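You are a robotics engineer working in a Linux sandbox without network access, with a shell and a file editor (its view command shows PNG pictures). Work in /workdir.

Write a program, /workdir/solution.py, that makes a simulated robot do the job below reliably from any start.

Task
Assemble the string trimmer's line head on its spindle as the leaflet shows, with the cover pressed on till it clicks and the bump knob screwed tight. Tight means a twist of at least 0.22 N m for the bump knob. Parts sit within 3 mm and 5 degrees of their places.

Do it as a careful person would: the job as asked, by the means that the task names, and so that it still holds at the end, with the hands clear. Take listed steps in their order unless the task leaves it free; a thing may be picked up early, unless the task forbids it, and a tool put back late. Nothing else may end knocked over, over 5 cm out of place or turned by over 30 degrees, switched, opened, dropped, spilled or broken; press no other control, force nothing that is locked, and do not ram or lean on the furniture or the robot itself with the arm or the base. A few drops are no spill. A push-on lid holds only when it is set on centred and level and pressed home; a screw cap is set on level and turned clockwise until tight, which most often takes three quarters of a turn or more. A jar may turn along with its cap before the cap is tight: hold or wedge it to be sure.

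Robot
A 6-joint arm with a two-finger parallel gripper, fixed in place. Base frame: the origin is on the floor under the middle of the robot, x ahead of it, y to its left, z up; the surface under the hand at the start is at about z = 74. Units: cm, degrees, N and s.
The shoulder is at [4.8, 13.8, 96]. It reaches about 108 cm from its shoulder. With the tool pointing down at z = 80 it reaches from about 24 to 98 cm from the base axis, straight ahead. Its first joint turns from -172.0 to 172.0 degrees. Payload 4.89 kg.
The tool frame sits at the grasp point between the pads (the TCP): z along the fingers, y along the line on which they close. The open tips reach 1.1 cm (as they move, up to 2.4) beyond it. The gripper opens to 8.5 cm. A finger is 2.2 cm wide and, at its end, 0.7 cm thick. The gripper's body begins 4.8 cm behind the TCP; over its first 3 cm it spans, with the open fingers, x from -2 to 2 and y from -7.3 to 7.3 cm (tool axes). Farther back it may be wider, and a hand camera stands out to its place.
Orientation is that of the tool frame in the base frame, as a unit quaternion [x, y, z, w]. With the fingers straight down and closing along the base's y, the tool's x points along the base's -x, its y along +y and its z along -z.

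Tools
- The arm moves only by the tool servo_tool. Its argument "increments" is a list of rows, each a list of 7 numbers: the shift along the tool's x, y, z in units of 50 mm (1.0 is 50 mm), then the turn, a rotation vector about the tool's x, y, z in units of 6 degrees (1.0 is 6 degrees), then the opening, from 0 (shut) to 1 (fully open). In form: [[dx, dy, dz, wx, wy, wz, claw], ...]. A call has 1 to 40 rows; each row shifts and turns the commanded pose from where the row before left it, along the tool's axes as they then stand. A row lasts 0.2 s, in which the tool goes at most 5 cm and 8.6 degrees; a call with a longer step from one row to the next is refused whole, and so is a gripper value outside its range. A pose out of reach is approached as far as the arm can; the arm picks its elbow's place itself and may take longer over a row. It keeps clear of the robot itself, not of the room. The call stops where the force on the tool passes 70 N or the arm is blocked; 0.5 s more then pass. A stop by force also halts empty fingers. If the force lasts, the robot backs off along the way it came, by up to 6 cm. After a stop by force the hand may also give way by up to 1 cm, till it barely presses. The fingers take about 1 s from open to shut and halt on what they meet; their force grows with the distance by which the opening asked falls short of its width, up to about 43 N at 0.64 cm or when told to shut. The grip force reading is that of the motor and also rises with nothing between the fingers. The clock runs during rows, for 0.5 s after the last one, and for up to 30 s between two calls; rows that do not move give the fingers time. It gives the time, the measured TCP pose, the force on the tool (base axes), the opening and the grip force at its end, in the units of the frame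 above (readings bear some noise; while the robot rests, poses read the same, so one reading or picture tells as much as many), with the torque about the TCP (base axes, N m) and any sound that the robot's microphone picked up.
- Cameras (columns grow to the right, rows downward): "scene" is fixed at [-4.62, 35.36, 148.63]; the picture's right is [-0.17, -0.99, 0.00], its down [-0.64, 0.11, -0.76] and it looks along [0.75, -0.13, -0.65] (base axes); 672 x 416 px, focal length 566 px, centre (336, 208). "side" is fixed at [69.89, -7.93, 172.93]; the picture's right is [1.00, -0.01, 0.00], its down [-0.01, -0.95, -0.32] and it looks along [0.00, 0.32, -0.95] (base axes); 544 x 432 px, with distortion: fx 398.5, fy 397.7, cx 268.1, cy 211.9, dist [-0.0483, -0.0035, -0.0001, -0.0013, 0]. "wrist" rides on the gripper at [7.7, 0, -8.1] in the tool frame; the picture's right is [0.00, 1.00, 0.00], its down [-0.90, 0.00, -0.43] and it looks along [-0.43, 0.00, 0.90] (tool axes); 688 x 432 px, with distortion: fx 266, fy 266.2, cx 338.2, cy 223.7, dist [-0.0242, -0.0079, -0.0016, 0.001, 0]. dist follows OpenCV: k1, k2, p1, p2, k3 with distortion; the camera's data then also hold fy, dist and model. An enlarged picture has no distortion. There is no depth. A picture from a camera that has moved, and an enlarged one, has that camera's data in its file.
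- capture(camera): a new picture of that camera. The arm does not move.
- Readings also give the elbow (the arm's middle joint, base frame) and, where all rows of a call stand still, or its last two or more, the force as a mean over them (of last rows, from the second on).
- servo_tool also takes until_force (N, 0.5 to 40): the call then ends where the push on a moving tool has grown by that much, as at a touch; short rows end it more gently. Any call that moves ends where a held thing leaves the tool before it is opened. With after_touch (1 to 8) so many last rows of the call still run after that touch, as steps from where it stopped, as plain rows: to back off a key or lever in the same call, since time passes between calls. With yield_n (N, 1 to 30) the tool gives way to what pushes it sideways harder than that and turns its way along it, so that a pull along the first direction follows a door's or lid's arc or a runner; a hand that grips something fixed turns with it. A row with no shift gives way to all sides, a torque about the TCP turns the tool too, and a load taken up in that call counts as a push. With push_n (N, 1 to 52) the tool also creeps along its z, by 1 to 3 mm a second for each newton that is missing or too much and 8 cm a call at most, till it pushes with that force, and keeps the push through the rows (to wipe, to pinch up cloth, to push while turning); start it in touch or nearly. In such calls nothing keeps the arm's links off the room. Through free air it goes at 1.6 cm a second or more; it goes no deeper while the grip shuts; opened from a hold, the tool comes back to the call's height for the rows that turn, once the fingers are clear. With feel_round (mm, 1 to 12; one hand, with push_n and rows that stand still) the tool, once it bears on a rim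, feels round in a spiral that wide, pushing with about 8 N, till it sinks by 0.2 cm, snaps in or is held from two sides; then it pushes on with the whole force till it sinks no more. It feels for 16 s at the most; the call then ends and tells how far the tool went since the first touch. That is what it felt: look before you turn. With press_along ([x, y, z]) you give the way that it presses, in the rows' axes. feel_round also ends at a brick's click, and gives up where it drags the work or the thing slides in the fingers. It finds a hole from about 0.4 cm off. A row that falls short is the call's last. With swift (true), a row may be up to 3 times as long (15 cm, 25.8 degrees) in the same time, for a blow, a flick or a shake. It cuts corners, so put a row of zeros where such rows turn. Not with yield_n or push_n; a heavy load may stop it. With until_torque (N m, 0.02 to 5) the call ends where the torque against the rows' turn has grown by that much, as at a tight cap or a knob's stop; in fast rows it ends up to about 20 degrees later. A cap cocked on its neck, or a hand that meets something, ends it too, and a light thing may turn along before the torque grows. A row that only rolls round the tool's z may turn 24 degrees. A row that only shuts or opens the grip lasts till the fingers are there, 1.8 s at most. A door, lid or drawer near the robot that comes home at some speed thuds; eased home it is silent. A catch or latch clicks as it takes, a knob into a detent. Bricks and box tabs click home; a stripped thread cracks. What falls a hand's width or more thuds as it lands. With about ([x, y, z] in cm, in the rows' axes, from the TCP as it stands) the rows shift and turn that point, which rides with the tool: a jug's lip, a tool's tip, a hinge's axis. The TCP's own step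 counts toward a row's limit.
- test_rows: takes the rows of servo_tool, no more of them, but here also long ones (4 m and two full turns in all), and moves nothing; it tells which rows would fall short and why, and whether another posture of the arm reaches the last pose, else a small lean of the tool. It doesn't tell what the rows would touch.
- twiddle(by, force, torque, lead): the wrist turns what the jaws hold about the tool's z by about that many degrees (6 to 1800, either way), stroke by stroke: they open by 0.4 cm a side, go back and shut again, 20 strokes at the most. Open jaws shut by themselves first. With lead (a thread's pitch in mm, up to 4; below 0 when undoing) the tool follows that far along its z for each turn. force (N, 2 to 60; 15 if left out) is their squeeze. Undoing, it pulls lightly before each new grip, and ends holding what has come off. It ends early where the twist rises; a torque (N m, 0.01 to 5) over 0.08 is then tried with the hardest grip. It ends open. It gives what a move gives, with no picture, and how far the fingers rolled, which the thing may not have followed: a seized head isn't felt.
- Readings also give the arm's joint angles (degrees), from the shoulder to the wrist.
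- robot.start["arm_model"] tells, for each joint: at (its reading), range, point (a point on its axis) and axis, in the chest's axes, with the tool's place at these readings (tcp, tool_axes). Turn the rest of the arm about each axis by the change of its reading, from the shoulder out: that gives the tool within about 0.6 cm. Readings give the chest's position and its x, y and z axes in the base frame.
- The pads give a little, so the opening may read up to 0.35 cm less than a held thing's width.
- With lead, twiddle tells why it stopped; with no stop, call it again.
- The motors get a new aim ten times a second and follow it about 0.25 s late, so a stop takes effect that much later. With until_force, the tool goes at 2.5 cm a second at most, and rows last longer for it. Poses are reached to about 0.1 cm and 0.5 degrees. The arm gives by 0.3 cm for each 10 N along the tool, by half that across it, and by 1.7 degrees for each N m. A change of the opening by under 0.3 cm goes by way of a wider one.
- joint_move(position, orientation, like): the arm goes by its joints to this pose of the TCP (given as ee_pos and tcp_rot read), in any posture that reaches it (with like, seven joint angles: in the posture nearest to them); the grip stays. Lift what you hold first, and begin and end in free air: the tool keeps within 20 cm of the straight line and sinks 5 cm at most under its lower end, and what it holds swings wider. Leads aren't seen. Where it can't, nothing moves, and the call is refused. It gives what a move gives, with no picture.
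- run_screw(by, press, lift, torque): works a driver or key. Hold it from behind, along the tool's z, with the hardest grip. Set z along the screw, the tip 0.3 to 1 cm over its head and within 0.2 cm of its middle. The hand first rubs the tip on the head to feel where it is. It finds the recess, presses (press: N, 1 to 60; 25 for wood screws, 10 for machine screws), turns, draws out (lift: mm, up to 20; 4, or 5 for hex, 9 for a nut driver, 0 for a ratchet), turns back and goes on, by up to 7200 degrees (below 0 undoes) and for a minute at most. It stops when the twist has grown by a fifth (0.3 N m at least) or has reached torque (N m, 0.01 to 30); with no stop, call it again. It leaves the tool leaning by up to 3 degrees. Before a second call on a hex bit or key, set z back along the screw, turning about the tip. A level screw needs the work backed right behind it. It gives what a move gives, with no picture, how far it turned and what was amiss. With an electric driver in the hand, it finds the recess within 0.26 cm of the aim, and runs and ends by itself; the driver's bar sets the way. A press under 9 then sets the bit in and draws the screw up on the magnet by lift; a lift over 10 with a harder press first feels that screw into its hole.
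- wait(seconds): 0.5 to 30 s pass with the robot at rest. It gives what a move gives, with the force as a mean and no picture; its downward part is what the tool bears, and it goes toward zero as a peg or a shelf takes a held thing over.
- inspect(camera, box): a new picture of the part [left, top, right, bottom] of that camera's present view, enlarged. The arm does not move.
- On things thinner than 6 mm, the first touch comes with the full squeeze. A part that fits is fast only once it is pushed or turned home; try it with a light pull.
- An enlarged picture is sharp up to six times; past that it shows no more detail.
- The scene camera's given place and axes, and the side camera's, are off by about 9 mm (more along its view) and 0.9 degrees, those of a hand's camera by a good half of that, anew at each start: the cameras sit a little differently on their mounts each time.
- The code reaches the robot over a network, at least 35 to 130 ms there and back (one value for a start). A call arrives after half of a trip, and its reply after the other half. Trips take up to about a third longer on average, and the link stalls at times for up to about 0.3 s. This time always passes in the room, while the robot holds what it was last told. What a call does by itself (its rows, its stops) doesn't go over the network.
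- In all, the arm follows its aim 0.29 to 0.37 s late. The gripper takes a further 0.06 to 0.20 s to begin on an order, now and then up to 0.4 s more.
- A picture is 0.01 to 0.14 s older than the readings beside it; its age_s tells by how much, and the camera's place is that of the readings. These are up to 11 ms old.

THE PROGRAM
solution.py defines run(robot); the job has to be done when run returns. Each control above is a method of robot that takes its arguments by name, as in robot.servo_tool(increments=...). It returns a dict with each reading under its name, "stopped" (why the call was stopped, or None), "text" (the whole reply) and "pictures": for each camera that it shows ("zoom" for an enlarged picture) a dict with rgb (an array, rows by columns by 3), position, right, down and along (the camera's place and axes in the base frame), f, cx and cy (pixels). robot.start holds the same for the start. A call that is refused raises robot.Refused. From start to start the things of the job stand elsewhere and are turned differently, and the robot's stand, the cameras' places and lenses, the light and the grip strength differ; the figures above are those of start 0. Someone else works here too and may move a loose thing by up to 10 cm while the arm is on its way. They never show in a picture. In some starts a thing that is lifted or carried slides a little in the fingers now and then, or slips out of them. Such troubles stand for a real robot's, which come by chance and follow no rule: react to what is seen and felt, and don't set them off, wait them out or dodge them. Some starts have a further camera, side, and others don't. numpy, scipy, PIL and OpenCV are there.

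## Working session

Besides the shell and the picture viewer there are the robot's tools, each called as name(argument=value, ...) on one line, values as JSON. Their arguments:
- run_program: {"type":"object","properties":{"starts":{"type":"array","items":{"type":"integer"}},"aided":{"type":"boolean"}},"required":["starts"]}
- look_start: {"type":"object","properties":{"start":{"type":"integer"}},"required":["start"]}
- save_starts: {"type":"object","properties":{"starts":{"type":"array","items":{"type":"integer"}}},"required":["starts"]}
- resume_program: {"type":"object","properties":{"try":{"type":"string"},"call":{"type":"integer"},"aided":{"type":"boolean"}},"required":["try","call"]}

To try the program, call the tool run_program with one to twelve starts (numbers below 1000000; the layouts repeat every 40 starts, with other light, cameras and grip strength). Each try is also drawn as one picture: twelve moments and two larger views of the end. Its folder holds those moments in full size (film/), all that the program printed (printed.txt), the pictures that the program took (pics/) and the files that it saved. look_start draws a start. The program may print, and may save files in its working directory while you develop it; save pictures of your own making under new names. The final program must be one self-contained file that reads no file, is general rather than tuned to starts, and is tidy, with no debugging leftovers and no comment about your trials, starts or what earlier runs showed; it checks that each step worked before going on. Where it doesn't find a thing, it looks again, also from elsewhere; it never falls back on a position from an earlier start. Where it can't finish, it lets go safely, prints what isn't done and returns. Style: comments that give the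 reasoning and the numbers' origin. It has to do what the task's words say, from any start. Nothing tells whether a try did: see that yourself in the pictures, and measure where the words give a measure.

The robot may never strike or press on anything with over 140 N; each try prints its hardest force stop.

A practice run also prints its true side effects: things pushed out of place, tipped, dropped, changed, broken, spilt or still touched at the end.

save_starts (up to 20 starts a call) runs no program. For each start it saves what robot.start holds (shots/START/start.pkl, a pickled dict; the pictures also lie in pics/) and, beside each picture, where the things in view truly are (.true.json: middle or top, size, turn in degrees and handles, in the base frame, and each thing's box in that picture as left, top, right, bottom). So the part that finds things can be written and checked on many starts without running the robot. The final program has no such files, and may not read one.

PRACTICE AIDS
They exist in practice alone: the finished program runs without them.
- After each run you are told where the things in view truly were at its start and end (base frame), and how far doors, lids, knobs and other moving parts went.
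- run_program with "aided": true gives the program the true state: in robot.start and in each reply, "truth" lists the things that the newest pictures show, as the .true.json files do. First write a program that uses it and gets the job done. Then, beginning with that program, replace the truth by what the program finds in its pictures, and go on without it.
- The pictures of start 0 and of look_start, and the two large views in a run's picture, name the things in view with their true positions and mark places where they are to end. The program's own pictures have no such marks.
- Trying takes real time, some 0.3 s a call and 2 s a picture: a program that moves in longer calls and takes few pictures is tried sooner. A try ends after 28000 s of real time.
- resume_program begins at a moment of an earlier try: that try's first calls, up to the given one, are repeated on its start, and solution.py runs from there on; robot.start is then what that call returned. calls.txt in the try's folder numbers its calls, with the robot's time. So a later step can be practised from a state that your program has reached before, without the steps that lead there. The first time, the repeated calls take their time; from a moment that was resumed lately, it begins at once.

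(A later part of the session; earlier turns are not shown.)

View /workdir/runs/045_start22/film.png

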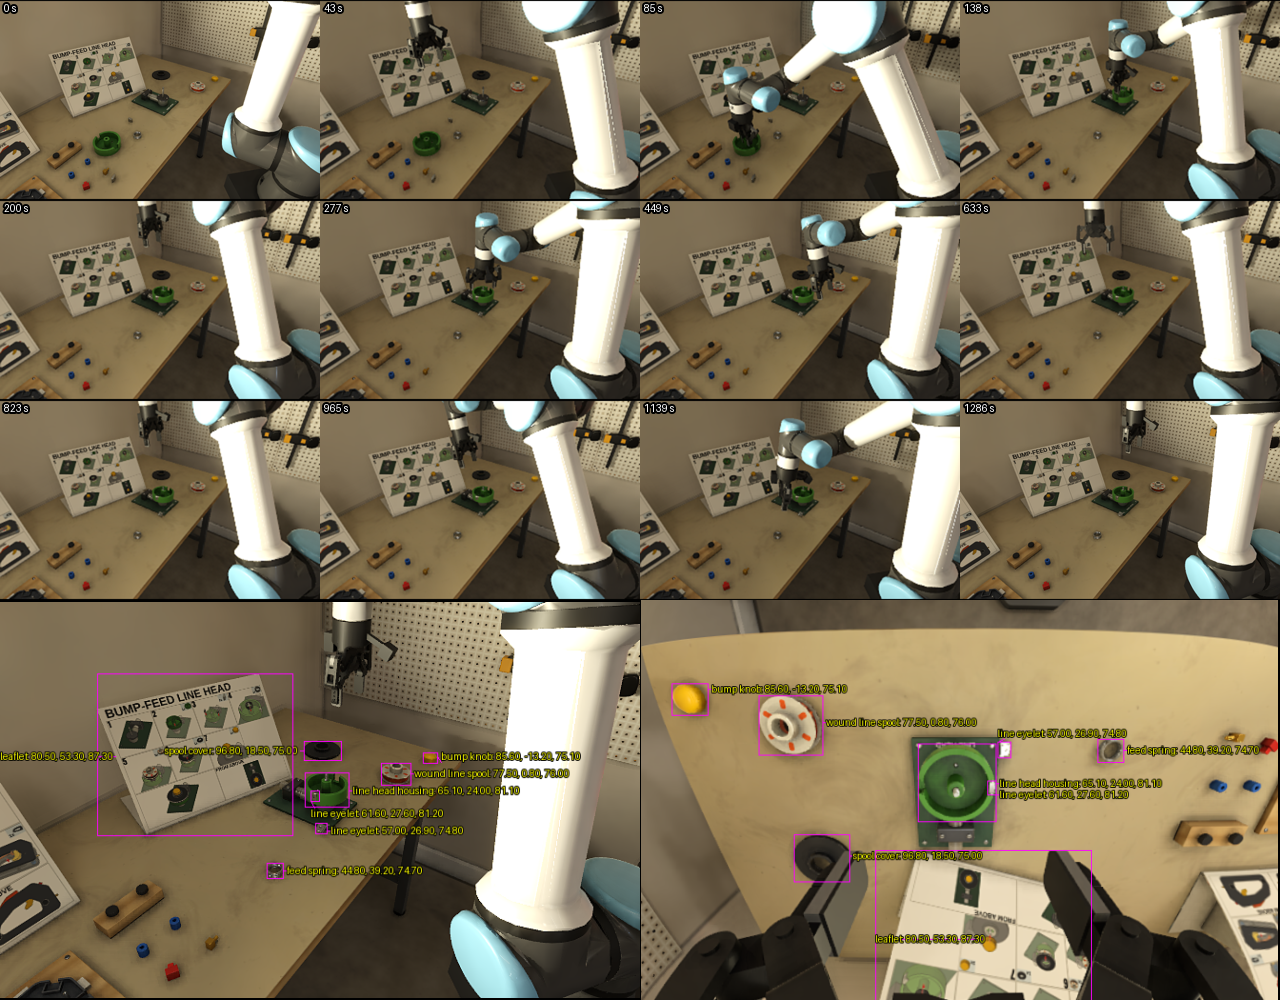

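```bash
cd /workdir; cat src/10_head.py src/20_shapes.py src/25_parts.py
```

```text
"""Assemble the string trimmer's bump-feed line head on its spindle.

The leaflet's order is: housing (its two floor holes on the drive pins), two
eyelets (down the grooved slots), spring, spool, cover (pressed till it snaps)
and bump knob (screwed tight).

The fits leave about 0.6 mm of play, while the hand camera sits some 5 mm off
its given place. So the camera is first calibrated on the fixture. After that
each part is located by fitting a wire model to the edges in enlarged pictures:
on the bench, again in the fingers, and once more where it was put.

Units are cm, degrees, N and N m. A pose is a 4 x 4 matrix in the base frame.
The sizes of the parts were measured by such edge fits on close-up pictures.
"""
import collections
import contextlib
import copy
import functools
import itertools

import cv2
import numpy as np
from scipy import ndimage
from scipy.optimize import least_squares
from scipy.spatial.transform import Rotation

BENCH_Z = 74.0      # as given; the calibration refines it
FULL_OPEN = 8.5
UP = np.array([0.0, 0.0, 1.0])


class Setback(Exception):
    """A step did not work out, but may be tried again."""


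class Slipped(Setback):
    def __init__(self):
        super().__init__("the part slipped out of the fingers")


# ---------------------------------------------------------------- geometry

def turn(axis, degrees):
    out = np.eye(4)
    out[:3, :3] = Rotation.from_euler(axis, degrees, degrees=True).as_matrix()
    return out


def shift(x=0.0, y=0.0, z=0.0):
    out = np.eye(4)
    out[:3, 3] = x, y, z
    return out


def upright(x, y, z, yaw=0.0):
    return shift(x, y, z) @ turn("z", yaw)


def nudge(six):
    """The pose for a shift and a rotation vector (radians)."""
    out = shift(*six[:3])
    out[:3, :3] = Rotation.from_rotvec(six[3:6]).as_matrix()
    return out


def inverse(pose):
    return np.linalg.inv(pose)


def apply(pose, points):
    return np.asarray(points, float) @ pose[:3, :3].T + pose[:3, 3]


def rotvec(pose):
    return Rotation.from_matrix(pose[:3, :3]).as_rotvec()


def yaw_of(pose):
    return np.degrees(np.arctan2(pose[1, 0], pose[0, 0]))


def tilt_of(pose):
    return np.degrees(np.arccos(np.clip(pose[2, 2], -1, 1)))


def apart(a, b):
    """Level distance between the origins of two poses."""
    return np.linalg.norm(a[:2, 3] - b[:2, 3])


def blend(a, b, share):
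    out = a @ nudge(np.r_[0, 0, 0, share * rotvec(inverse(a) @ b)])
    out[:3, 3] += share * (b[:3, 3] - a[:3, 3])
    return out


def wrap(degrees):
    return (degrees + 180) % 360 - 180


def unit(vectors):
    return vectors / (np.linalg.norm(vectors, axis=-1, keepdims=True) + 1e-12)


def raised(pose, by):
    return shift(z=by) @ pose


def backed(tool, by):
    return tool @ shift(z=-by)


def swung(pose, degrees):
    """The pose turned about the vertical through its origin."""
    return upright(*pose[:3, 3], degrees) @ shift(*-pose[:3, 3]) @ pose


def fan(pose, limit, step):
    return [swung(pose, angle) for angle in np.arange(-limit, limit + step / 2, step)]


def fingers_down(heading, lean=0.0):
    """Tool orientation whose camera faces `heading`; a lean swings the fingers that way."""
    return turn("z", heading) @ turn("y", 180 - lean)


# ------------------------------------------------------------------ shapes

def arc(radius, z, count, start=0.0, end=360.0, middle=(0.0, 0.0)):
    """Samples of a level circular edge, as rows of point and tangent."""
    a = np.radians(start + (end - start) * (np.arange(count) + 0.5) / count)
    return np.c_[middle[0] + radius * np.cos(a), middle[1] + radius * np.sin(a),
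                 np.full(count, z), -np.sin(a), np.cos(a), np.zeros(count)]


def line(a, b, count):
    """Samples of a straight edge, as rows of point and tangent."""
    a, b = np.array(a, float), np.array(b, float)
    along = (np.arange(count)[:, None] + 1) / (count + 1)
    return np.c_[a + along * (b - a), np.tile(unit(b - a), (count, 1))]


class Shape:
    """A rigid thing: solids that hide and collide, and edges that show in pictures.

    rings are (inner radius, outer radius, low z, high z), boxes (low corner, high
    corner). barrels (radius, low z, high z, samples) and the dome (radius, z, rise)
    are curved faces, whose outline depends on the point of view.
    """

    def __init__(self, rings=(), boxes=(), edges=(), barrels=(), dome=None):
        self.rings, self.boxes = list(rings), np.array(boxes, float).reshape(-1, 2, 3)
        self.edges, self.barrels, self.dome = list(edges), barrels, dome

    def outline(self, eye):
        """The edge samples that can be seen from `eye` (in the shape's frame)."""
        found = list(self.edges)
        bearing, distance = np.arctan2(eye[1], eye[0]), np.hypot(eye[0], eye[1])
        for radius, low, high, count in self.barrels:
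            if distance > 1.3 * radius:
                for a in bearing + np.arccos(radius / distance) * np.array([1, -1]):
                    x, y = radius * np.cos(a), radius * np.sin(a)
                    found.append(line((x, y, low), (x, y, high), count))
        if self.dome:
            # A squashed sphere: take the outline on the unit sphere and squash it back.
            radius, z, rise = self.dome
            size = np.array([radius, radius, rise])
            seen_from = (eye - z * UP) / size
            near = 1 / np.linalg.norm(seen_from)
            facing = Rotation.align_vectors([seen_from * near], [UP])[0]
            rim = arc(np.sqrt(1 - near ** 2), near, 48)
            rim = np.c_[facing.apply(rim[:, :3]) * size + z * UP, facing.apply(rim[:, 3:]) * size]
            found.append(rim[rim[:, 2] > z + 0.25 * rise])
        found = np.vstack(found)
        return found[~self.hides(found[:, :3], eye)]

    def hides(self, points, eye, grown=-0.04):
        """Whether the solids cut the sight lines; shrunk a hair, so as to spare own edges."""
        ray = eye - points + 1e-9
        hidden = np.zeros(len(points), bool)
        for low, high in self.boxes:
            a, b = (low - grown - points) / ray, (high + grown - points) / ray
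            enter, leave = np.minimum(a, b).max(1), np.maximum(a, b).min(1)
            hidden |= np.maximum(enter, 0) < np.minimum(leave, 1)
        closest = -(points[:, :2] * ray[:, :2]).sum(1) / (ray[:, :2] ** 2).sum(1)
        for inner, outer, low, high in self.rings:
            a, b = ((z - points[:, 2]) / ray[:, 2] for z in (low - grown, high + grown))
            enter, leave = np.maximum(np.minimum(a, b), 0), np.minimum(np.maximum(a, b), 1)
            first, last, least = (np.linalg.norm((points + t[:, None] * ray)[:, :2], axis=1)
                                  for t in (enter, leave, np.clip(closest, enter, leave)))
            hidden |= ((enter < leave) & (least < outer + grown)
                       & (np.maximum(first, last) > inner - grown))
        return hidden

    def distance(self, points):
        """How far each point is from the solids (below 0 inside)."""
        radial = np.c_[np.linalg.norm(points[:, :2], axis=1), points[:, 2]]
        beyond = [np.maximum(low - points, points - high) for low, high in self.boxes]
        beyond += [np.maximum((inner or -outer, low) - radial, radial - (outer, high))
                   for inner, outer, low, high in self.rings]
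        return np.min([np.linalg.norm(np.maximum(d, 0), axis=1) + np.minimum(d.max(1), 0)
                       for d in beyond], axis=0)


SIDES = (1, -1)
CORNERS = [(s, t) for s in SIDES for t in SIDES]

# The fixture's frame lies on the bench under the spindle. x runs along the plate
# towards the clamp and the leaflet; the two drive pins lie on that axis.
DISC_Z, SPINDLE_Z = 5.0, 10.9
PLATE_FRONT, PLATE_BACK, PLATE_SIDE, PLATE_Z = -5.5, 15.0, 7.0, 0.65


class Fixture(Shape):
    def __init__(self):
        super().__init__(
            rings=[(0, 2.5, 0, 4.5), (0, 3.0, 4.5, DISC_Z), (0, 0.4, DISC_Z, SPINDLE_Z - 0.25)],
            boxes=[((PLATE_FRONT, -PLATE_SIDE, 0), (PLATE_BACK, PLATE_SIDE, PLATE_Z)),
                   ((2, -1.7, 0), (9, 1.7, 4.0)), ((8.8, -3.3, 0), (12.3, 3.3, 4.4)),
                   ((12, -1.3, 0), (14.8, 1.3, 3.7))],
            edges=[arc(0.3, SPINDLE_Z, 12)], barrels=[(0.4, DISC_Z + 0.3, 9.3, 12)])

    def outline(self, eye):
        """Of a thin side's two edges only the one against the background is sharp."""
        found = []
        for x, facing in ((PLATE_FRONT, eye[0] < PLATE_FRONT), (PLATE_BACK, eye[0] > PLATE_BACK)):
            z = 0 if facing else PLATE_Z
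            found.append(line((x, -PLATE_SIDE, z), (x, PLATE_SIDE, z), 20))
        for side in SIDES:
            y, z = side * PLATE_SIDE, 0 if side * eye[1] > PLATE_SIDE else PLATE_Z
            found.append(line((PLATE_FRONT, y, z), (PLATE_BACK, y, z), 28))
        screws = [(0.35, 0.95, 6, (x, side * 5.8)) for x in (-4.3, 13.8) for side in SIDES]
        for radius, z, count, middle in screws + [(3.0, DISC_Z, 50, (0, 0))]:
            to_eye = eye[:2] - middle
            bearing = np.degrees(np.arctan2(to_eye[1], to_eye[0]))
            near = np.degrees(np.arccos(min(1, radius / np.linalg.norm(to_eye))))
            found.append(arc(radius, z, count, bearing + near, bearing + 360 - near, middle))
        found = np.vstack(found)
        return np.vstack([found[~self.hides(found[:, :3], eye)], super().outline(eye)])


FIXTURE = Fixture()

# The leaflet is an A3 card leaning back on a foot; its frame leans with it.
LEAFLET_LEAN = 28
LEAFLET = Shape(boxes=[((0, -21, 0), (16.5, 21, 30))],
                edges=[line((0, -21, 0), (0, 21, 0), 40)]
                + [line((0, s * 21, 0), (0, s * 21, 30), 30) for s in SIDES])


def tip_reach(opening):
    """How far the tips reach beyond the TCP: they swing on 5.75 cm links (1.1 to 2.4 cm)."""
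    return np.sqrt(5.75 ** 2 - (opening / 2 - 0.55) ** 2) - 3.32


def hand_shape(opening):
    """Boxes round the pads, finger backs, knuckles, links and body (tool frame)."""
    y, tip = opening / 2, tip_reach(opening)
    half = [((-1.1, y, tip - 3.8), (1.1, y + 0.75, tip)),
            ((-0.8, y + 0.7, tip - 4.5), (0.8, y + 1.45, tip - 0.8)),
            ((-1.95, y + 0.1, tip - 5.8), (1.95, y + 1.5, tip - 3.8)),
            ((-1.4, y + 1.5, tip - 5.8), (1.4, y + 3.2, tip - 4.4)),
            ((-1.95, min(y + 0.1, 1.9), -4.8), (1.95, min(y + 4.0, 7.4), tip - 5.8))]
    mirrored = [((a[0], -b[1], a[2]), (b[0], -a[1], b[2])) for a, b in half]
    return Shape(boxes=half + mirrored + [((-2, -7.3, -9.5), (2, 7.3, -4.8)),
                                          ((-4, -4, -20), (4, 4, -7.8))])


@functools.lru_cache(64)
def hand_points(opening):
    """Points on the faces of the hand and its camera, closest together on the fingers."""
    points = []
    for low, high in np.array([*hand_shape(opening).boxes, [(4, -2.4, -13), (10.8, 2.4, -7.1)]]):
        spacing = 0.7 if high[2] > -4.5 else 1.3
        axes = [np.linspace(a, b, int((b - a) / spacing) + 2) for a, b in zip(low, high)]
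        grid = np.stack(np.meshgrid(*axes), -1).reshape(-1, 3)
        points.append(grid[((grid == low) | (grid == high)).any(1)])
    return np.vstack(points)

# tool is the tool's pose in the part's frame. regrips is how often the part has to be put down
# before it can be mounted: 1 to stand it on a roomier spot, 2 if it is first laid down there.
Hold = collections.namedtuple("Hold", "tool width opening regrips")
LEANS = (0, 9, -9, 17, -17, 24, -24, 32, -32, -45)      # further forward, the camera dips too low


class Part(Shape):
    """A loose part, with its origin in the middle of its foot.

    The fingers close on `width` with their tips `tips` above the foot. A keyed part is held
    across its x axis. Its foot meets the head at `entry` above the bench and ends at `seat`.
    """

    def __init__(self, name, radius, height, width, tips, entry, seat, keyed=False, **shape):
        super().__init__(**shape)
        self.name, self.radius, self.height, self.keyed = name, radius, height, keyed
        self.width, self.tips, self.entry, self.seat = width, tips, entry, seat
        self.middle = np.array([0, 0, height / 2])
        self.hull = np.vstack([arc(r, z, int(8 * r) + 4) for z in (0, height)
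                               for r in np.arange(radius, 0, -1.0)])[:, :3]
        grid = np.mgrid[-1:1:24j, -1:1:24j, 0:1:6j].reshape(3, -1).T * (radius, radius, height)
        self.core = grid[self.distance(grid) < 0]
        self.grain = 0.04 * (radius + 1)    # for rough searches, where the slant is a guess
        # A stubby part can also rest on its side, which is taken to be with its x axis down.
        self.stubby = radius < 3
        self.lying = shift(z=(width - height) / 2) @ self.tipped("y", 90)

    def tipped(self, axis, degrees):
        """A turn about the part's middle."""
        return shift(*self.middle) @ turn(axis, degrees) @ shift(*-self.middle)

    def attitudes(self, middle, step):
        """Poses round a point, from upright to lying, about `step` degrees apart."""
        place = shift(*middle - self.middle)
        return [pose @ self.tipped("y", tilt)
                for tilt in range(0, 91, step) for pose in fan(place, 180 - step / 2, step)]

    def holds(self, pose):
        """All ways to take the part. An eyelet may also be taken across its tongues."""
        if self is KNOB and tilt_of(pose) > 120:
            # From its dome it is first turned on its side. The tips go 0.8 cm past its middle.
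            tools = [backed(pinch(angle, lean, self.width, (0, 0, 1.6)), -0.8)
                     for lean in (-53, 37) for angle in range(0, 360, 15)]
            return [Hold(self.tipped("y", 180) @ tool, self.width, self.width + 2, 2)
                    for tool in tools]
        across = TONGUES if self is EYELET else self.width
        lying = tilt_of(pose) > 60
        # The tips' height, and how low the corner of a leaning finger may dip.
        high, low = self.tips, 0.3 if self.stubby else self.tips
        if lying:
            high, low = self.width / 2 - 0.8, 0.15
        holds = []
        boxy = lying or self is EYELET      # in a tight spot, it may be taken with the pads' edge
        for aside, lean in itertools.product((0, 0.5, -0.5, 1, -1) if boxy else (0,), LEANS):
            tips = aside, 0, max(high, low + 1.1 * abs(np.sin(np.radians(lean))))
            for angle in range(0, 360, 90 if boxy else 15):
                square = angle % 180 == 90
                width = (self.height if lying else self.width) if square else across
                tool = pinch(angle, lean, width, tips)
                if lying:
                    holds.append((inverse(self.lying) @ tool, width, 2))
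                else:
                    proper = aside == lean == 0 and (square or not self.keyed)
                    holds.append((tool, width, 0 if proper else 1))
        if lying:
            # Taken aslant it can be turned upright, with the fingers' corners 0.15 cm off the
            # bench both before and after. Only the knob's ends differ.
            tool = pinch(180, -53, across, (0.81 - self.width / 2, 0, 1.03))
            ends = (0,) if self is KNOB else (0, 180)
            holds += [(self.tipped("x", end) @ tool, across, 1) for end in ends]
        return [Hold(tool, width, width + play, regrips)
                for play in (2, 0.9, 0.5) for tool, width, regrips in holds]


def pinch(heading, lean, width, tips):
    """The tool's pose with the fingers shut to `width` and their tips at a given point."""
    return backed(turn("z", heading) @ shift(*tips) @ fingers_down(0, lean), tip_reach(width))


SLOT_RADIUS, RIM_Z = 5.0, 3.16      # the slots lie on the housing's x axis, the pin holes on y
TONGUES = 2.2                       # an eyelet's width across its tongues

HOUSING = Part(
    "housing", radius=5.4, height=4.2, width=2.4, tips=1.7, entry=SPINDLE_Z, seat=DISC_Z,
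    keyed=True,
    rings=[(4.6, 5.4, 0, RIM_Z), (0.45, 4.7, 0, 0.4), (0.45, 1.2, 0, 4.03), (0.45, 1.04, 0, 4.19)],
    edges=[arc(r, RIM_Z, 32, a, a + 152) for r in (4.6, 5.4) for a in (14, 194)]
    + [arc(r, 1.2, 6, a, a + 16) for r in (4.6, 5.4) for a in (-8, 172)]
    + [line((s * 4.52, t * 0.86, RIM_Z), (s * 4.8, t * 0.86, RIM_Z), 4) for s, t in CORNERS]
    + [line((s * x, t * 0.86, 1.2), (s * x, t * 0.86, RIM_Z), 6)
       for s, t in CORNERS for x in (4.52, 5.33)]
    + [arc(0.36, 0.4, 20, middle=(0, s * 2.4)) for s in SIDES]
    + [arc(1.04, 4.19, 20), arc(1.2, 4.03, 20), arc(0.45, 4.12, 16)],
    barrels=[(1.2, 1.0, 3.8, 6), (5.4, 0.5, RIM_Z, 4)])

EYELET = Part(
    "eyelet", radius=1.15, height=2.0, width=0.8, tips=1.1, entry=8.2, seat=6.2, keyed=True,
    boxes=[((-0.4, -0.78, 0), (0.4, 0.78, 2)), ((-0.16, -1.08, 0), (0.16, 1.08, 2))],
    edges=[edge for z in (0.07, 1.97) for s in SIDES for edge in (
        line((s * 0.4, -0.8, z), (s * 0.4, 0.8, z), 14),
        line((-0.16, s * 1.08, z), (0.16, s * 1.08, z), 5))]
    + [edge for s, t in CORNERS for edge in (
        line((s * 0.16, t * 1.07, 0), (s * 0.16, t * 1.07, 2), 8),
        line((s * 0.4, t * 0.74, 0), (s * 0.4, t * 0.74, 2), 8))]
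    + [edge for z in (0.07, 1.99) for s, t in CORNERS for edge in (
        line((s * 0.16, t * 0.8, z), (s * 0.16, t * 1.08, z), 4),
        line((s * 0.16, t * 0.78, z), (s * 0.4, t * 0.78, z), 3))])

# All that shows of an eyelet in its slot.
EYELET_TOP = Shape(edges=[edge for edge in EYELET.edges if edge[:, 2].min() > 1.9])

SPRING = Part(
    "spring", radius=1.75, height=1.4, width=3.45, tips=0.3, entry=9.2, seat=5.4,
    rings=[(1.44, 1.7, 0, 1.33)],
    edges=[arc(r, z, 40) for r in (1.44, 1.7) for z in (0.08, 1.33)],
    barrels=[(1.7, 0.1, 1.3, 4)])

SPOOL = Part(
    "spool", radius=4.2, height=4.0, width=3.8, tips=2.5, entry=9.2, seat=5.8,
    rings=[(1.27, 4.2, 0, 0.2), (1.27, 3.7, 0, 2.1), (1.27, 4.2, 1.95, 2.1), (1.27, 1.9, 0, 3.85),
           (1.27, 1.75, 0, 4.0)],
    edges=[arc(4.2, 2.08, 64), arc(4.2, 0.19, 40), arc(1.9, 3.85, 32), arc(1.75, 4.0, 32),
           arc(1.27, 3.95, 32)],
    barrels=[(1.9, 2.2, 3.8, 5)])

COVER = Part(
    "cover", radius=5.85, height=2.0, width=5.05, tips=1.15, entry=9.2, seat=7.6,
    rings=[(2.05, 5.85, 0, 0.82), (2.05, 2.5, 0, 2.0)],
    edges=[arc(5.85, 0.82, 80), arc(5.85, 0.0, 64), arc(2.5, 2.0, 40), arc(2.05, 2.0, 40)])

KNOB = Part(
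    "knob", radius=2.1, height=2.3, width=4.1, tips=0.3, entry=SPINDLE_Z, seat=9.8,
    rings=[(0, 2.03, 0, 1.4), (0, 1.6, 0, 1.9)],
    edges=[arc(2.05, 0.08, 60), arc(2.03, 1.4, 60)],
    barrels=[(2.04, 0, 1.4, 5)], dome=(1.98, 1.42, 0.85))

KNOB_HOLE = Shape(edges=[arc(0.46, 0, 60)])
```

```bash
cd /workdir; cat src/50_bench.py src/60_hand.py
```

```text
# ------------------------------------------------------------------- bench

LEAST_MATCH = 0.45      # a part has over half its outline on edges, other things seldom over 0.4


class Bench:
    """Knows where things are, and moves the hand among them."""

    def __init__(self, robot):
        self.robot = robot
        self.arm = Arm(robot)
        self.eyes = Eyes(robot, self.arm)
        self.fixture = None
        self.furniture, self.mounted, self.loose = [], [], []       # (shape, pose) pairs
        self.mistaken = []      # (part, pose) pairs that a closer look did not bear out
        self.doubts = {}        # for each part, (pose, score) pairs that need a closer look

    def things(self):
        return self.furniture + self.mounted + self.loose

    def height(self, pose):
        return pose[2, 3] - self.fixture[2, 3]

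    def clearance(self, points):
        """The least distance of the points from any known thing."""
        return min(shape.distance(apply(inverse(pose), points)).min()
                   for shape, pose in self.things())

    def headroom(self, points):
        """The least lift that keeps the points about 2 cm off known things, and over loose ones."""
        floor = self.fixture[2, 3] + HOUSING.height + 1 - points[:, 2].min()
        lift, room = floor + 26, 1.0        # come down from over the leaflet's top
        while room > 0.3 and lift > floor:
            room = self.clearance(points + lift * UP) - 1.8
            lift -= max(room, 0)
        return max(lift, floor)

    def travel(self, target, load=np.zeros((0, 3))):
        """Up, across and down, no higher than needed. `load` is points of a held part."""
        route = [self.arm.drawn_in(pose) for pose in self.arm.path([target], 2.0)]
        opening = max(self.arm.width, self.arm.opening)
        lifts = [self.headroom(np.vstack([self.arm.body(pose, opening), apply(pose, load)]))
                 for pose in route]
        direct = np.array([pose[2, 3] for pose in route])
        # Each height also serves its neighbours, since the arm cuts corners.
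        heights = ndimage.maximum_filter(direct + lifts, 3)
        heights = np.maximum(heights, direct.min() if len(load) else direct)
        heights = np.minimum(np.maximum.accumulate(heights),
                             np.maximum.accumulate(heights[::-1])[::-1])
        cut = self.arm.move(*map(self.arm.drawn_in, map(raised, route, heights - direct)), target)
        if cut:
            raise Setback(f"a move was cut short ({cut})")

    def go_look(self, point, distance, swing=0, lean=0):
        """Bring the camera to `distance` from the point, leaning more if reach or room demand.

        Where no lean will do, the camera stays where it is.
        """
        for lean in range(lean, 60, 5):
            pose = viewpoint(point, yaw_of(self.fixture) + swing, distance, lean)
            if self.arm.reaches(pose) and self.clearance(self.arm.body(pose, FULL_OPEN)) > 1.5:
                return self.travel(pose)

    def outlooks(self):
        """Whole pictures: those of the start, then new ones as the hand swings round, high up."""
        yield from self.robot.start["pictures"].values()
        first = self.arm.bearing(self.arm.pose[:3, 3])
        for swing in (0, -35, 35, 70, -70):
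            pose = upright(*self.arm.shoulder[:2], BENCH_Z + 36, first + swing)
            self.arm.move(pose @ shift(50, self.arm.side_step) @ fingers_down(0, 15))
            for camera in self.robot.start["pictures"]:
                yield self.robot.capture(camera=camera)["pictures"][camera]

    def find_fixture(self):
        for picture in self.outlooks():
            view = View(picture)
            for guess in plate_guesses(view):
                pose, score = match([view], FIXTURE, fan(guess, 12, 3), 4, 0.2)
                pose, found = refine([view], FIXTURE, pose, (2, 2, 0, 0, 0, 10), (0.6, 0.3))
                if score > 0.42 and found > 0.62 and self.calibrate(pose):
                    return
        raise Setback("the fixture was not found")

    def calibrate(self, guess):
        """Look at the fixture from all round; tells whether it was really there.

        Turning the hand shows the camera's sideways error and leaning it the error in depth.
        """
        self.fixture, self.furniture = guess, [(FIXTURE, guess)]
        views, poses = [], []
        for distance, swing, lean in ((36, 0, 0), (21, -80, -10), (21, -30, 25),
                                      (21, 30, 25), (21, 80, -10), (19, 0, 0)):
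            self.go_look(apply(self.fixture, (0, 0, DISC_Z)), distance, swing, lean)
            pair = [self.eyes.look(apply(self.fixture, (3, 0, 2)), 14),
                    self.eyes.look(apply(self.fixture, (0, 0, 7)), 4.5)]
            pose, score = match(pair[:1], FIXTURE, fan(self.fixture, 6, 2), 6, 0.15)
            pose, found = refine(pair, FIXTURE, pose, (1, 1, 1, 1, 1, 3), (0.4, 0.2, 0.1))
            if score < 0.3 or found < 0.55:
                return False
            if not views:
                self.fixture = upright(*pose[:3, 3], yaw_of(pose))
            views += pair
            poses += [pose, pose]
        self.fixture, found = self.eyes.calibrate(views, poses)
        self.furniture = [(FIXTURE, self.fixture)]
        return found > 0.6

    def find_leaflet(self):
        """The leaflet stands behind the fixture, where the hand has to keep clear of it."""
        views = []
        for side in (-26, 0, 26, 13, -13):
            self.go_look(apply(self.fixture, (5, side, 0)), 42, 0, -10)
            views.append(self.eyes.look(screens=self.furniture))
            pose = leaflet_pose(views, self.fixture) if len(views) > 2 else None
            if pose is not None:
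                return self.furniture.append((LEAFLET, pose))

    def locate(self, view, part, guesses, radius):
        """The best pose near the guesses, at their height and slant, and how well it fits."""
        pose, score = match([view], part, guesses, radius, 0.06)
        pose, found = refine([view], part, pose, (0.5, 0.5, 0, 0, 0, 10 * (len(guesses) > 1)))
        return pose, score * (found > 0.3)

    def identify(self, part, place):
        """The pose of the part if an enlarged picture shows it standing there, else None."""
        view = self.eyes.look(apply(place, part.middle), part.radius + 2, self.things())
        pose, score = self.locate(view, part, fan(place, 87 * part.keyed, 6), 1.5)
        if part.stubby:
            guesses = [guess @ part.lying for guess in fan(place, 177, 6)]
            lying, its_score = self.locate(view, part, guesses, 1.5)
            if its_score > score:
                pose, score = lying, its_score - 0.2    # so plain an outline half fits any corner
        pose = true_way_up([view], part, pose)
        unclaimed = self.clearance(apply(pose, [part.middle])) > 0
        if score > 0 and unclaimed and right_colour(view, part, pose):
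            if score > LEAST_MATCH and tilt_of(pose) < 1:
                return pose
            self.doubts[part].append((pose, score))
        return None

    def survey(self, wanted):
        """Look over the bench, from one side after another, till the wanted parts are found."""
        self.loose, missing = [], sorted(wanted, key=lambda part: -part.radius)
        self.doubts = {part: [] for part in wanted}
        for side, swing in ((26, 0), (0, 0), (-26, 0), (-13, 50), (13, -50), (38, 0), (-36, 0)):
            self.arm.opening = FULL_OPEN
            self.go_look(apply(self.fixture, (5, side, 0)), 42, swing, -10)
            tried = list(self.mistaken)
            for depth in (None, -7, 17):        # everything, then front and back enlarged
                if depth is None:
                    view = self.eyes.look(screens=self.things())
                    view.bench_colour = self.eyes.bench_colour = bench_colour(view, self.fixture)
                else:
                    view = self.eyes.look(apply(self.fixture, (depth, side, 0)), 14, self.things())
                for part in dict.fromkeys(missing):
                    guesses = [guess for guess in sightings(view, part, self.fixture)
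                               if not any(p is part and apart(guess, at) < 1.5 for p, at in tried)]
                    for guess in guesses[:4]:
                        tried.append((part, guess))
                        pose = self.identify(part, guess) if part in missing else None
                        if pose is not None:
                            missing.remove(part)
                            self.loose.append((part, pose))
                            view.screens.append((part, pose))
                if not missing:
                    return

    def examine(self, part, guess):
        """The part's pose at whatever height and slant, from five sides; None if it isn't there."""
        middle, views = apply(guess, part.middle), []
        for swing, lean in ((0, -17), (-45, 8), (-45, -42), (45, -42), (45, 8)):
            self.go_look(middle, 27, swing, lean)
            views.append(self.eyes.look(middle, part.radius + 2, self.things()))
        pose = guess
        for step, radius, rise in ((15, 1, 3), (10, 0.4, 0.4)):
            guesses = part.attitudes(apply(pose, part.middle), step)
            pose, _ = match(views, part, guesses, radius, part.grain, rise)
        pose = true_way_up(views, part, pose)
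        pose, _ = refine(views, part, pose, (0.5, 0.5, 0.5, 8, 8, 0), (0.5, 0.25, 0.12), pose)
        if part.keyed:
            guesses = [pose @ turn("z", angle) for angle in range(-90, 90, 6)]
            pose, _ = match(views, part, guesses, 0.1, 0.06)
        pose, _ = refine(views, part, pose, (0.3, 0.3, 0.3, 5, 5, 5 * part.keyed), axes=pose)
        least = LEAST_MATCH + 0.11 * part.stubby    # at a free slant, small outlines fit more
        return pose if match(views, part, [pose], 0.03, 0.06)[1] > least else None

    def candidates(self, part, near):
        """Batches of (pose, score): the spindle, the survey's doubts, two rings round a place."""
        if apart(near, self.fixture) < 10 and part is not EYELET:
            yield [(raised(self.fixture, part.seat), 1)]
        yield [doubt for doubt in self.doubts[part] if apart(doubt[0], near) < 20]
        offsets = [(x, y) for x in range(-12, 13, 6) for y in range(-12, 13, 6)]
        for ring in range(2):
            finds = []
            for offset in (offset for offset in offsets if np.hypot(*offset) // 9 == ring):
                patch = shift(*near[:2, 3] + offset, self.fixture[2, 3])
                middles = apply(patch, np.outer((1.5, 4, 6.5, 9), UP))
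                self.go_look(middles[1], 30, 0, -17)        # straight down
                view = self.eyes.look(middles[1], part.radius + 3.5)
                finds += [rough_fit(view, part, middle, self.things()) for middle in middles]
            yield finds
        yield [doubt for doubt in self.doubts[part] if apart(doubt[0], near) >= 20]

    def hunt(self, part, near):
        """Seek a part that may have toppled, or fallen on or against something."""
        for finds in self.candidates(part, near):
            tried = []
            for guess, _ in sorted(finds, key=lambda find: -find[1]):
                middle = apply(guess, part.middle)
                if len(tried) < 8 and all(np.linalg.norm(middle - at) > 1 for at in tried):
                    tried.append(middle)
                    pose = self.examine(part, guess)
                    if pose is not None:
                        return self.loose.append((part, pose))


# -------------------------------------------------------------------- hand

class Hand(Bench):
    """Takes parts up, watches how they sit in the fingers and puts them down."""

    def __init__(self, robot):
        super().__init__(robot)
        self.part = self.hold = None
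        self.held = None        # the held part's pose in the tool frame

    def room_for(self, tool, hold):
        """The least gap that the hand keeps on its way in to a hold; 0 if it cannot get there."""
        way = [tool, backed(tool, 2)] + [raised(backed(tool, 5), up) for up in range(0, 12, 2)]
        room = np.inf if all(map(self.arm.reaches, way[:4])) else 0
        for at, opening in itertools.product(way, (hold.opening, hold.width)):
            points = self.arm.body(at, opening)
            room = room and min(room, self.clearance(points))
            if room < 0.15 or points[:, 2].min() < self.fixture[2, 3]:
                return 0
        return room

    def plan_hold(self, part, pose):
        """The best hold, or None: wide open, upright, with no regrip and over 1 cm of room."""
        best, best_merit = None, -np.inf
        for hold in part.holds(pose):
            tool = pose @ hold.tool
            lean, swing = 180 - tilt_of(tool), wrap(yaw_of(tool) + 180 - yaw_of(self.fixture))
            merit = 0.6 * (hold.opening - hold.width) - 1.5 * hold.regrips
            merit -= lean / 30 + abs(swing) / 300
            room = self.room_for(tool, hold) if merit > best_merit and lean < 60 else 0
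            merit -= max(0, 1.2 - room) + 4 * max(0, 0.4 - room)
            if room and merit > best_merit:
                best, best_merit = hold, merit
        return best

    def confirm(self, part, pose, within):
        """The part's pose from a new picture; someone may have moved it meanwhile."""
        view = self.eyes.look(apply(pose, part.middle), part.radius + within + 0.8, self.things())
        guesses = fan(pose, 12 * (part.keyed or tilt_of(pose) > 30), 6)
        seen, score = self.locate(view, part, guesses, within + 0.3)
        if score < LEAST_MATCH or apart(seen, pose) > within:
            self.mistaken.append((part, pose))
            raise Setback(f"the {part.name} is not where it was seen")
        return seen

    def pick(self, part, pose):
        arm = self.arm
        hold = self.plan_hold(part, pose)
        if hold is None:
            self.mistaken.append((part, pose))
            raise Setback(f"the hand cannot get at the {part.name}")
        arm.opening = hold.opening
        self.travel(backed(pose @ hold.tool, part.height - part.tips + 4.5))
        pose = self.confirm(part, pose, 1.2)
        grasp = pose @ hold.tool
        for gap, within in ((part.height - part.tips + 0.6, 0.15), (0, 0.08)):
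            if arm.lower(backed(grasp, gap)):
                raise Setback(f"the fingers met something beside the {part.name}")
            arm.settle(backed(grasp, gap), within)
            self.confirm(part, pose, 0.4)
        arm.grip(0)
        self.part, self.hold = part, hold
        if abs(arm.width - hold.width) > 0.4:
            self.release()
            raise Setback(f"the fingers missed the {part.name}")
        # The pads have centred the part between them, and squared up an eyelet.
        view = self.eyes.look(apply(pose, part.middle), part.radius + 1, self.things())
        held = inverse(view.tool) @ pose @ shift(*part.middle)
        held[1, 3] = 0
        if part is EYELET:
            held[:3, :3] = hold.tool[:3, :3].T
        pose, _ = refine([view], part, view.tool @ held @ shift(*-part.middle),
                         (0.2, 0, 0, 0, 0, 2 * (part is HOUSING)),
                         axes=upright(*pose[:3, 3], yaw_of(view.tool)))
        self.held = inverse(view.tool) @ pose
        if hold.regrips == 1 and tilt_of(self.held) < 90:   # of two like ends, the held one is up
            self.held = self.held @ part.tipped("x", 180)
        if hold.regrips == 2 and not part.keyed:            # it will lie with the hand uppermost
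            self.held = self.held @ turn("z", np.degrees(np.arctan2(*self.held[2, 1::-1])))
        # On the head it may be jammed, so a light pull comes first.
        on_head = self.height(pose) > DISC_Z - 1 and not self.on_thread()
        if on_head and arm.lower(backed(arm.aim, 2), 8, step=0.2):
            self.release()
            raise Setback(f"the {part.name} is stuck on the head")

    def holding(self):
        return self.part is not None and self.arm.width > self.hold.width / 2

    def on_thread(self):
        """Whether the held part is the knob, sitting on the spindle's end."""
        pose = self.arm.pose @ self.held
        return self.part is KNOB and apart(pose, self.fixture) < 0.3 and tilt_of(pose) < 15

    def watch_hold(self):
        """See how the part sits in the fingers now; gives its pose.

        A part mostly slides straight down. One picture shows other shifts less exactly, so
        these count only where they explain it clearly better.
        """
        part = self.part
        if not self.holding():
            raise Slipped()
        view = self.eyes.look(apply(self.arm.pose @ self.held, part.middle), part.radius + 1.2,
                              self.things())
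        pads = view.tool @ shift(z=tip_reach(self.hold.width) - 0.5)
        spin = 2 * (part is HOUSING)
        guesses = [raised(view.tool @ self.held, -slid) for slid in (0, 0.4, 0.8)]
        pose, found = best_fit([view], part, guesses, (0, 0, 0.4, 0, 0, spin))
        askew, better = refine([view], part, pose, (0.4, 0, 0.4, 0, 10, 4 * spin),
                               (0.5, 0.25, 0.12, 0.06), pads)
        if better > max(found + 0.15, 0.75):
            pose, found = askew, better
        if found > 0.5:
            self.held = inverse(view.tool) @ pose
        return view.tool @ self.held

    def release(self):
        self.arm.grip(self.hold.width + 1.2)
        self.part = None
        self.arm.move(backed(self.arm.aim, 5), step=1.5)

    def tool_for(self, pose):
        """The tool's pose that puts the held part at this pose."""
        return pose @ inverse(self.held)

    def carry(self, pose):
        self.travel(self.tool_for(pose), apply(self.held, self.part.hull))
        self.watch_hold()

    def facing(self, pose, step):
        """The held part's pose, swung by whole steps to keep the camera on the robot's side."""
        angle = wrap(yaw_of(self.fixture) + 180 - yaw_of(self.tool_for(pose)))
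        return swung(pose, step * round(angle / step))

    def free_spots(self):
        """Poses on the bench, nearest first; those that allow a better hold come before others."""
        part = self.part
        rest = part.lying if self.hold.regrips == 2 else np.eye(4)
        places = [self.fixture @ shift(x, y) for x in range(-10, 12, 3) for y in range(-33, 34, 3)]
        places.sort(key=lambda place: apart(place, self.arm.pose))
        for choosy, place in itertools.product((True, False), places):
            for angle in (0, 60, -60, 90, -90):
                spot = swung(self.facing(place @ rest, 1), angle)
                tool = self.tool_for(spot)
                if (self.arm.reaches(tool) and self.clearance(apply(spot, part.hull)) > 5.5
                        and self.clearance(self.arm.body(tool, self.hold.opening)) > 2):
                    again = self.plan_hold(part, spot)
                    if not choosy or again and again.regrips < max(1, self.hold.regrips):
                        yield spot
                        break

    def set_down(self):
        """Put the held part on the bench; it is let go only where the bench is felt."""
        arm, part = self.arm, self.part
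        for spot in self.free_spots():
            arm.move(backed(arm.aim, 5), step=2)        # out by the way that the hand came in
            self.carry(raised(spot, 5))
            touched = (arm.lower(self.tool_for(raised(spot, 0.5)), 3)
                       or arm.lower(self.tool_for(raised(spot, -0.5)), 3, step=0.1))
            off = (arm.pose @ self.held - spot)[:3, 3]
            if touched and off[2] < 0.6:
                self.release()
                return self.loose.insert(0, (part, shift(*off[:2]) @ spot))
        raise Setback(f"there is no room on the bench for the {part.name}")
```

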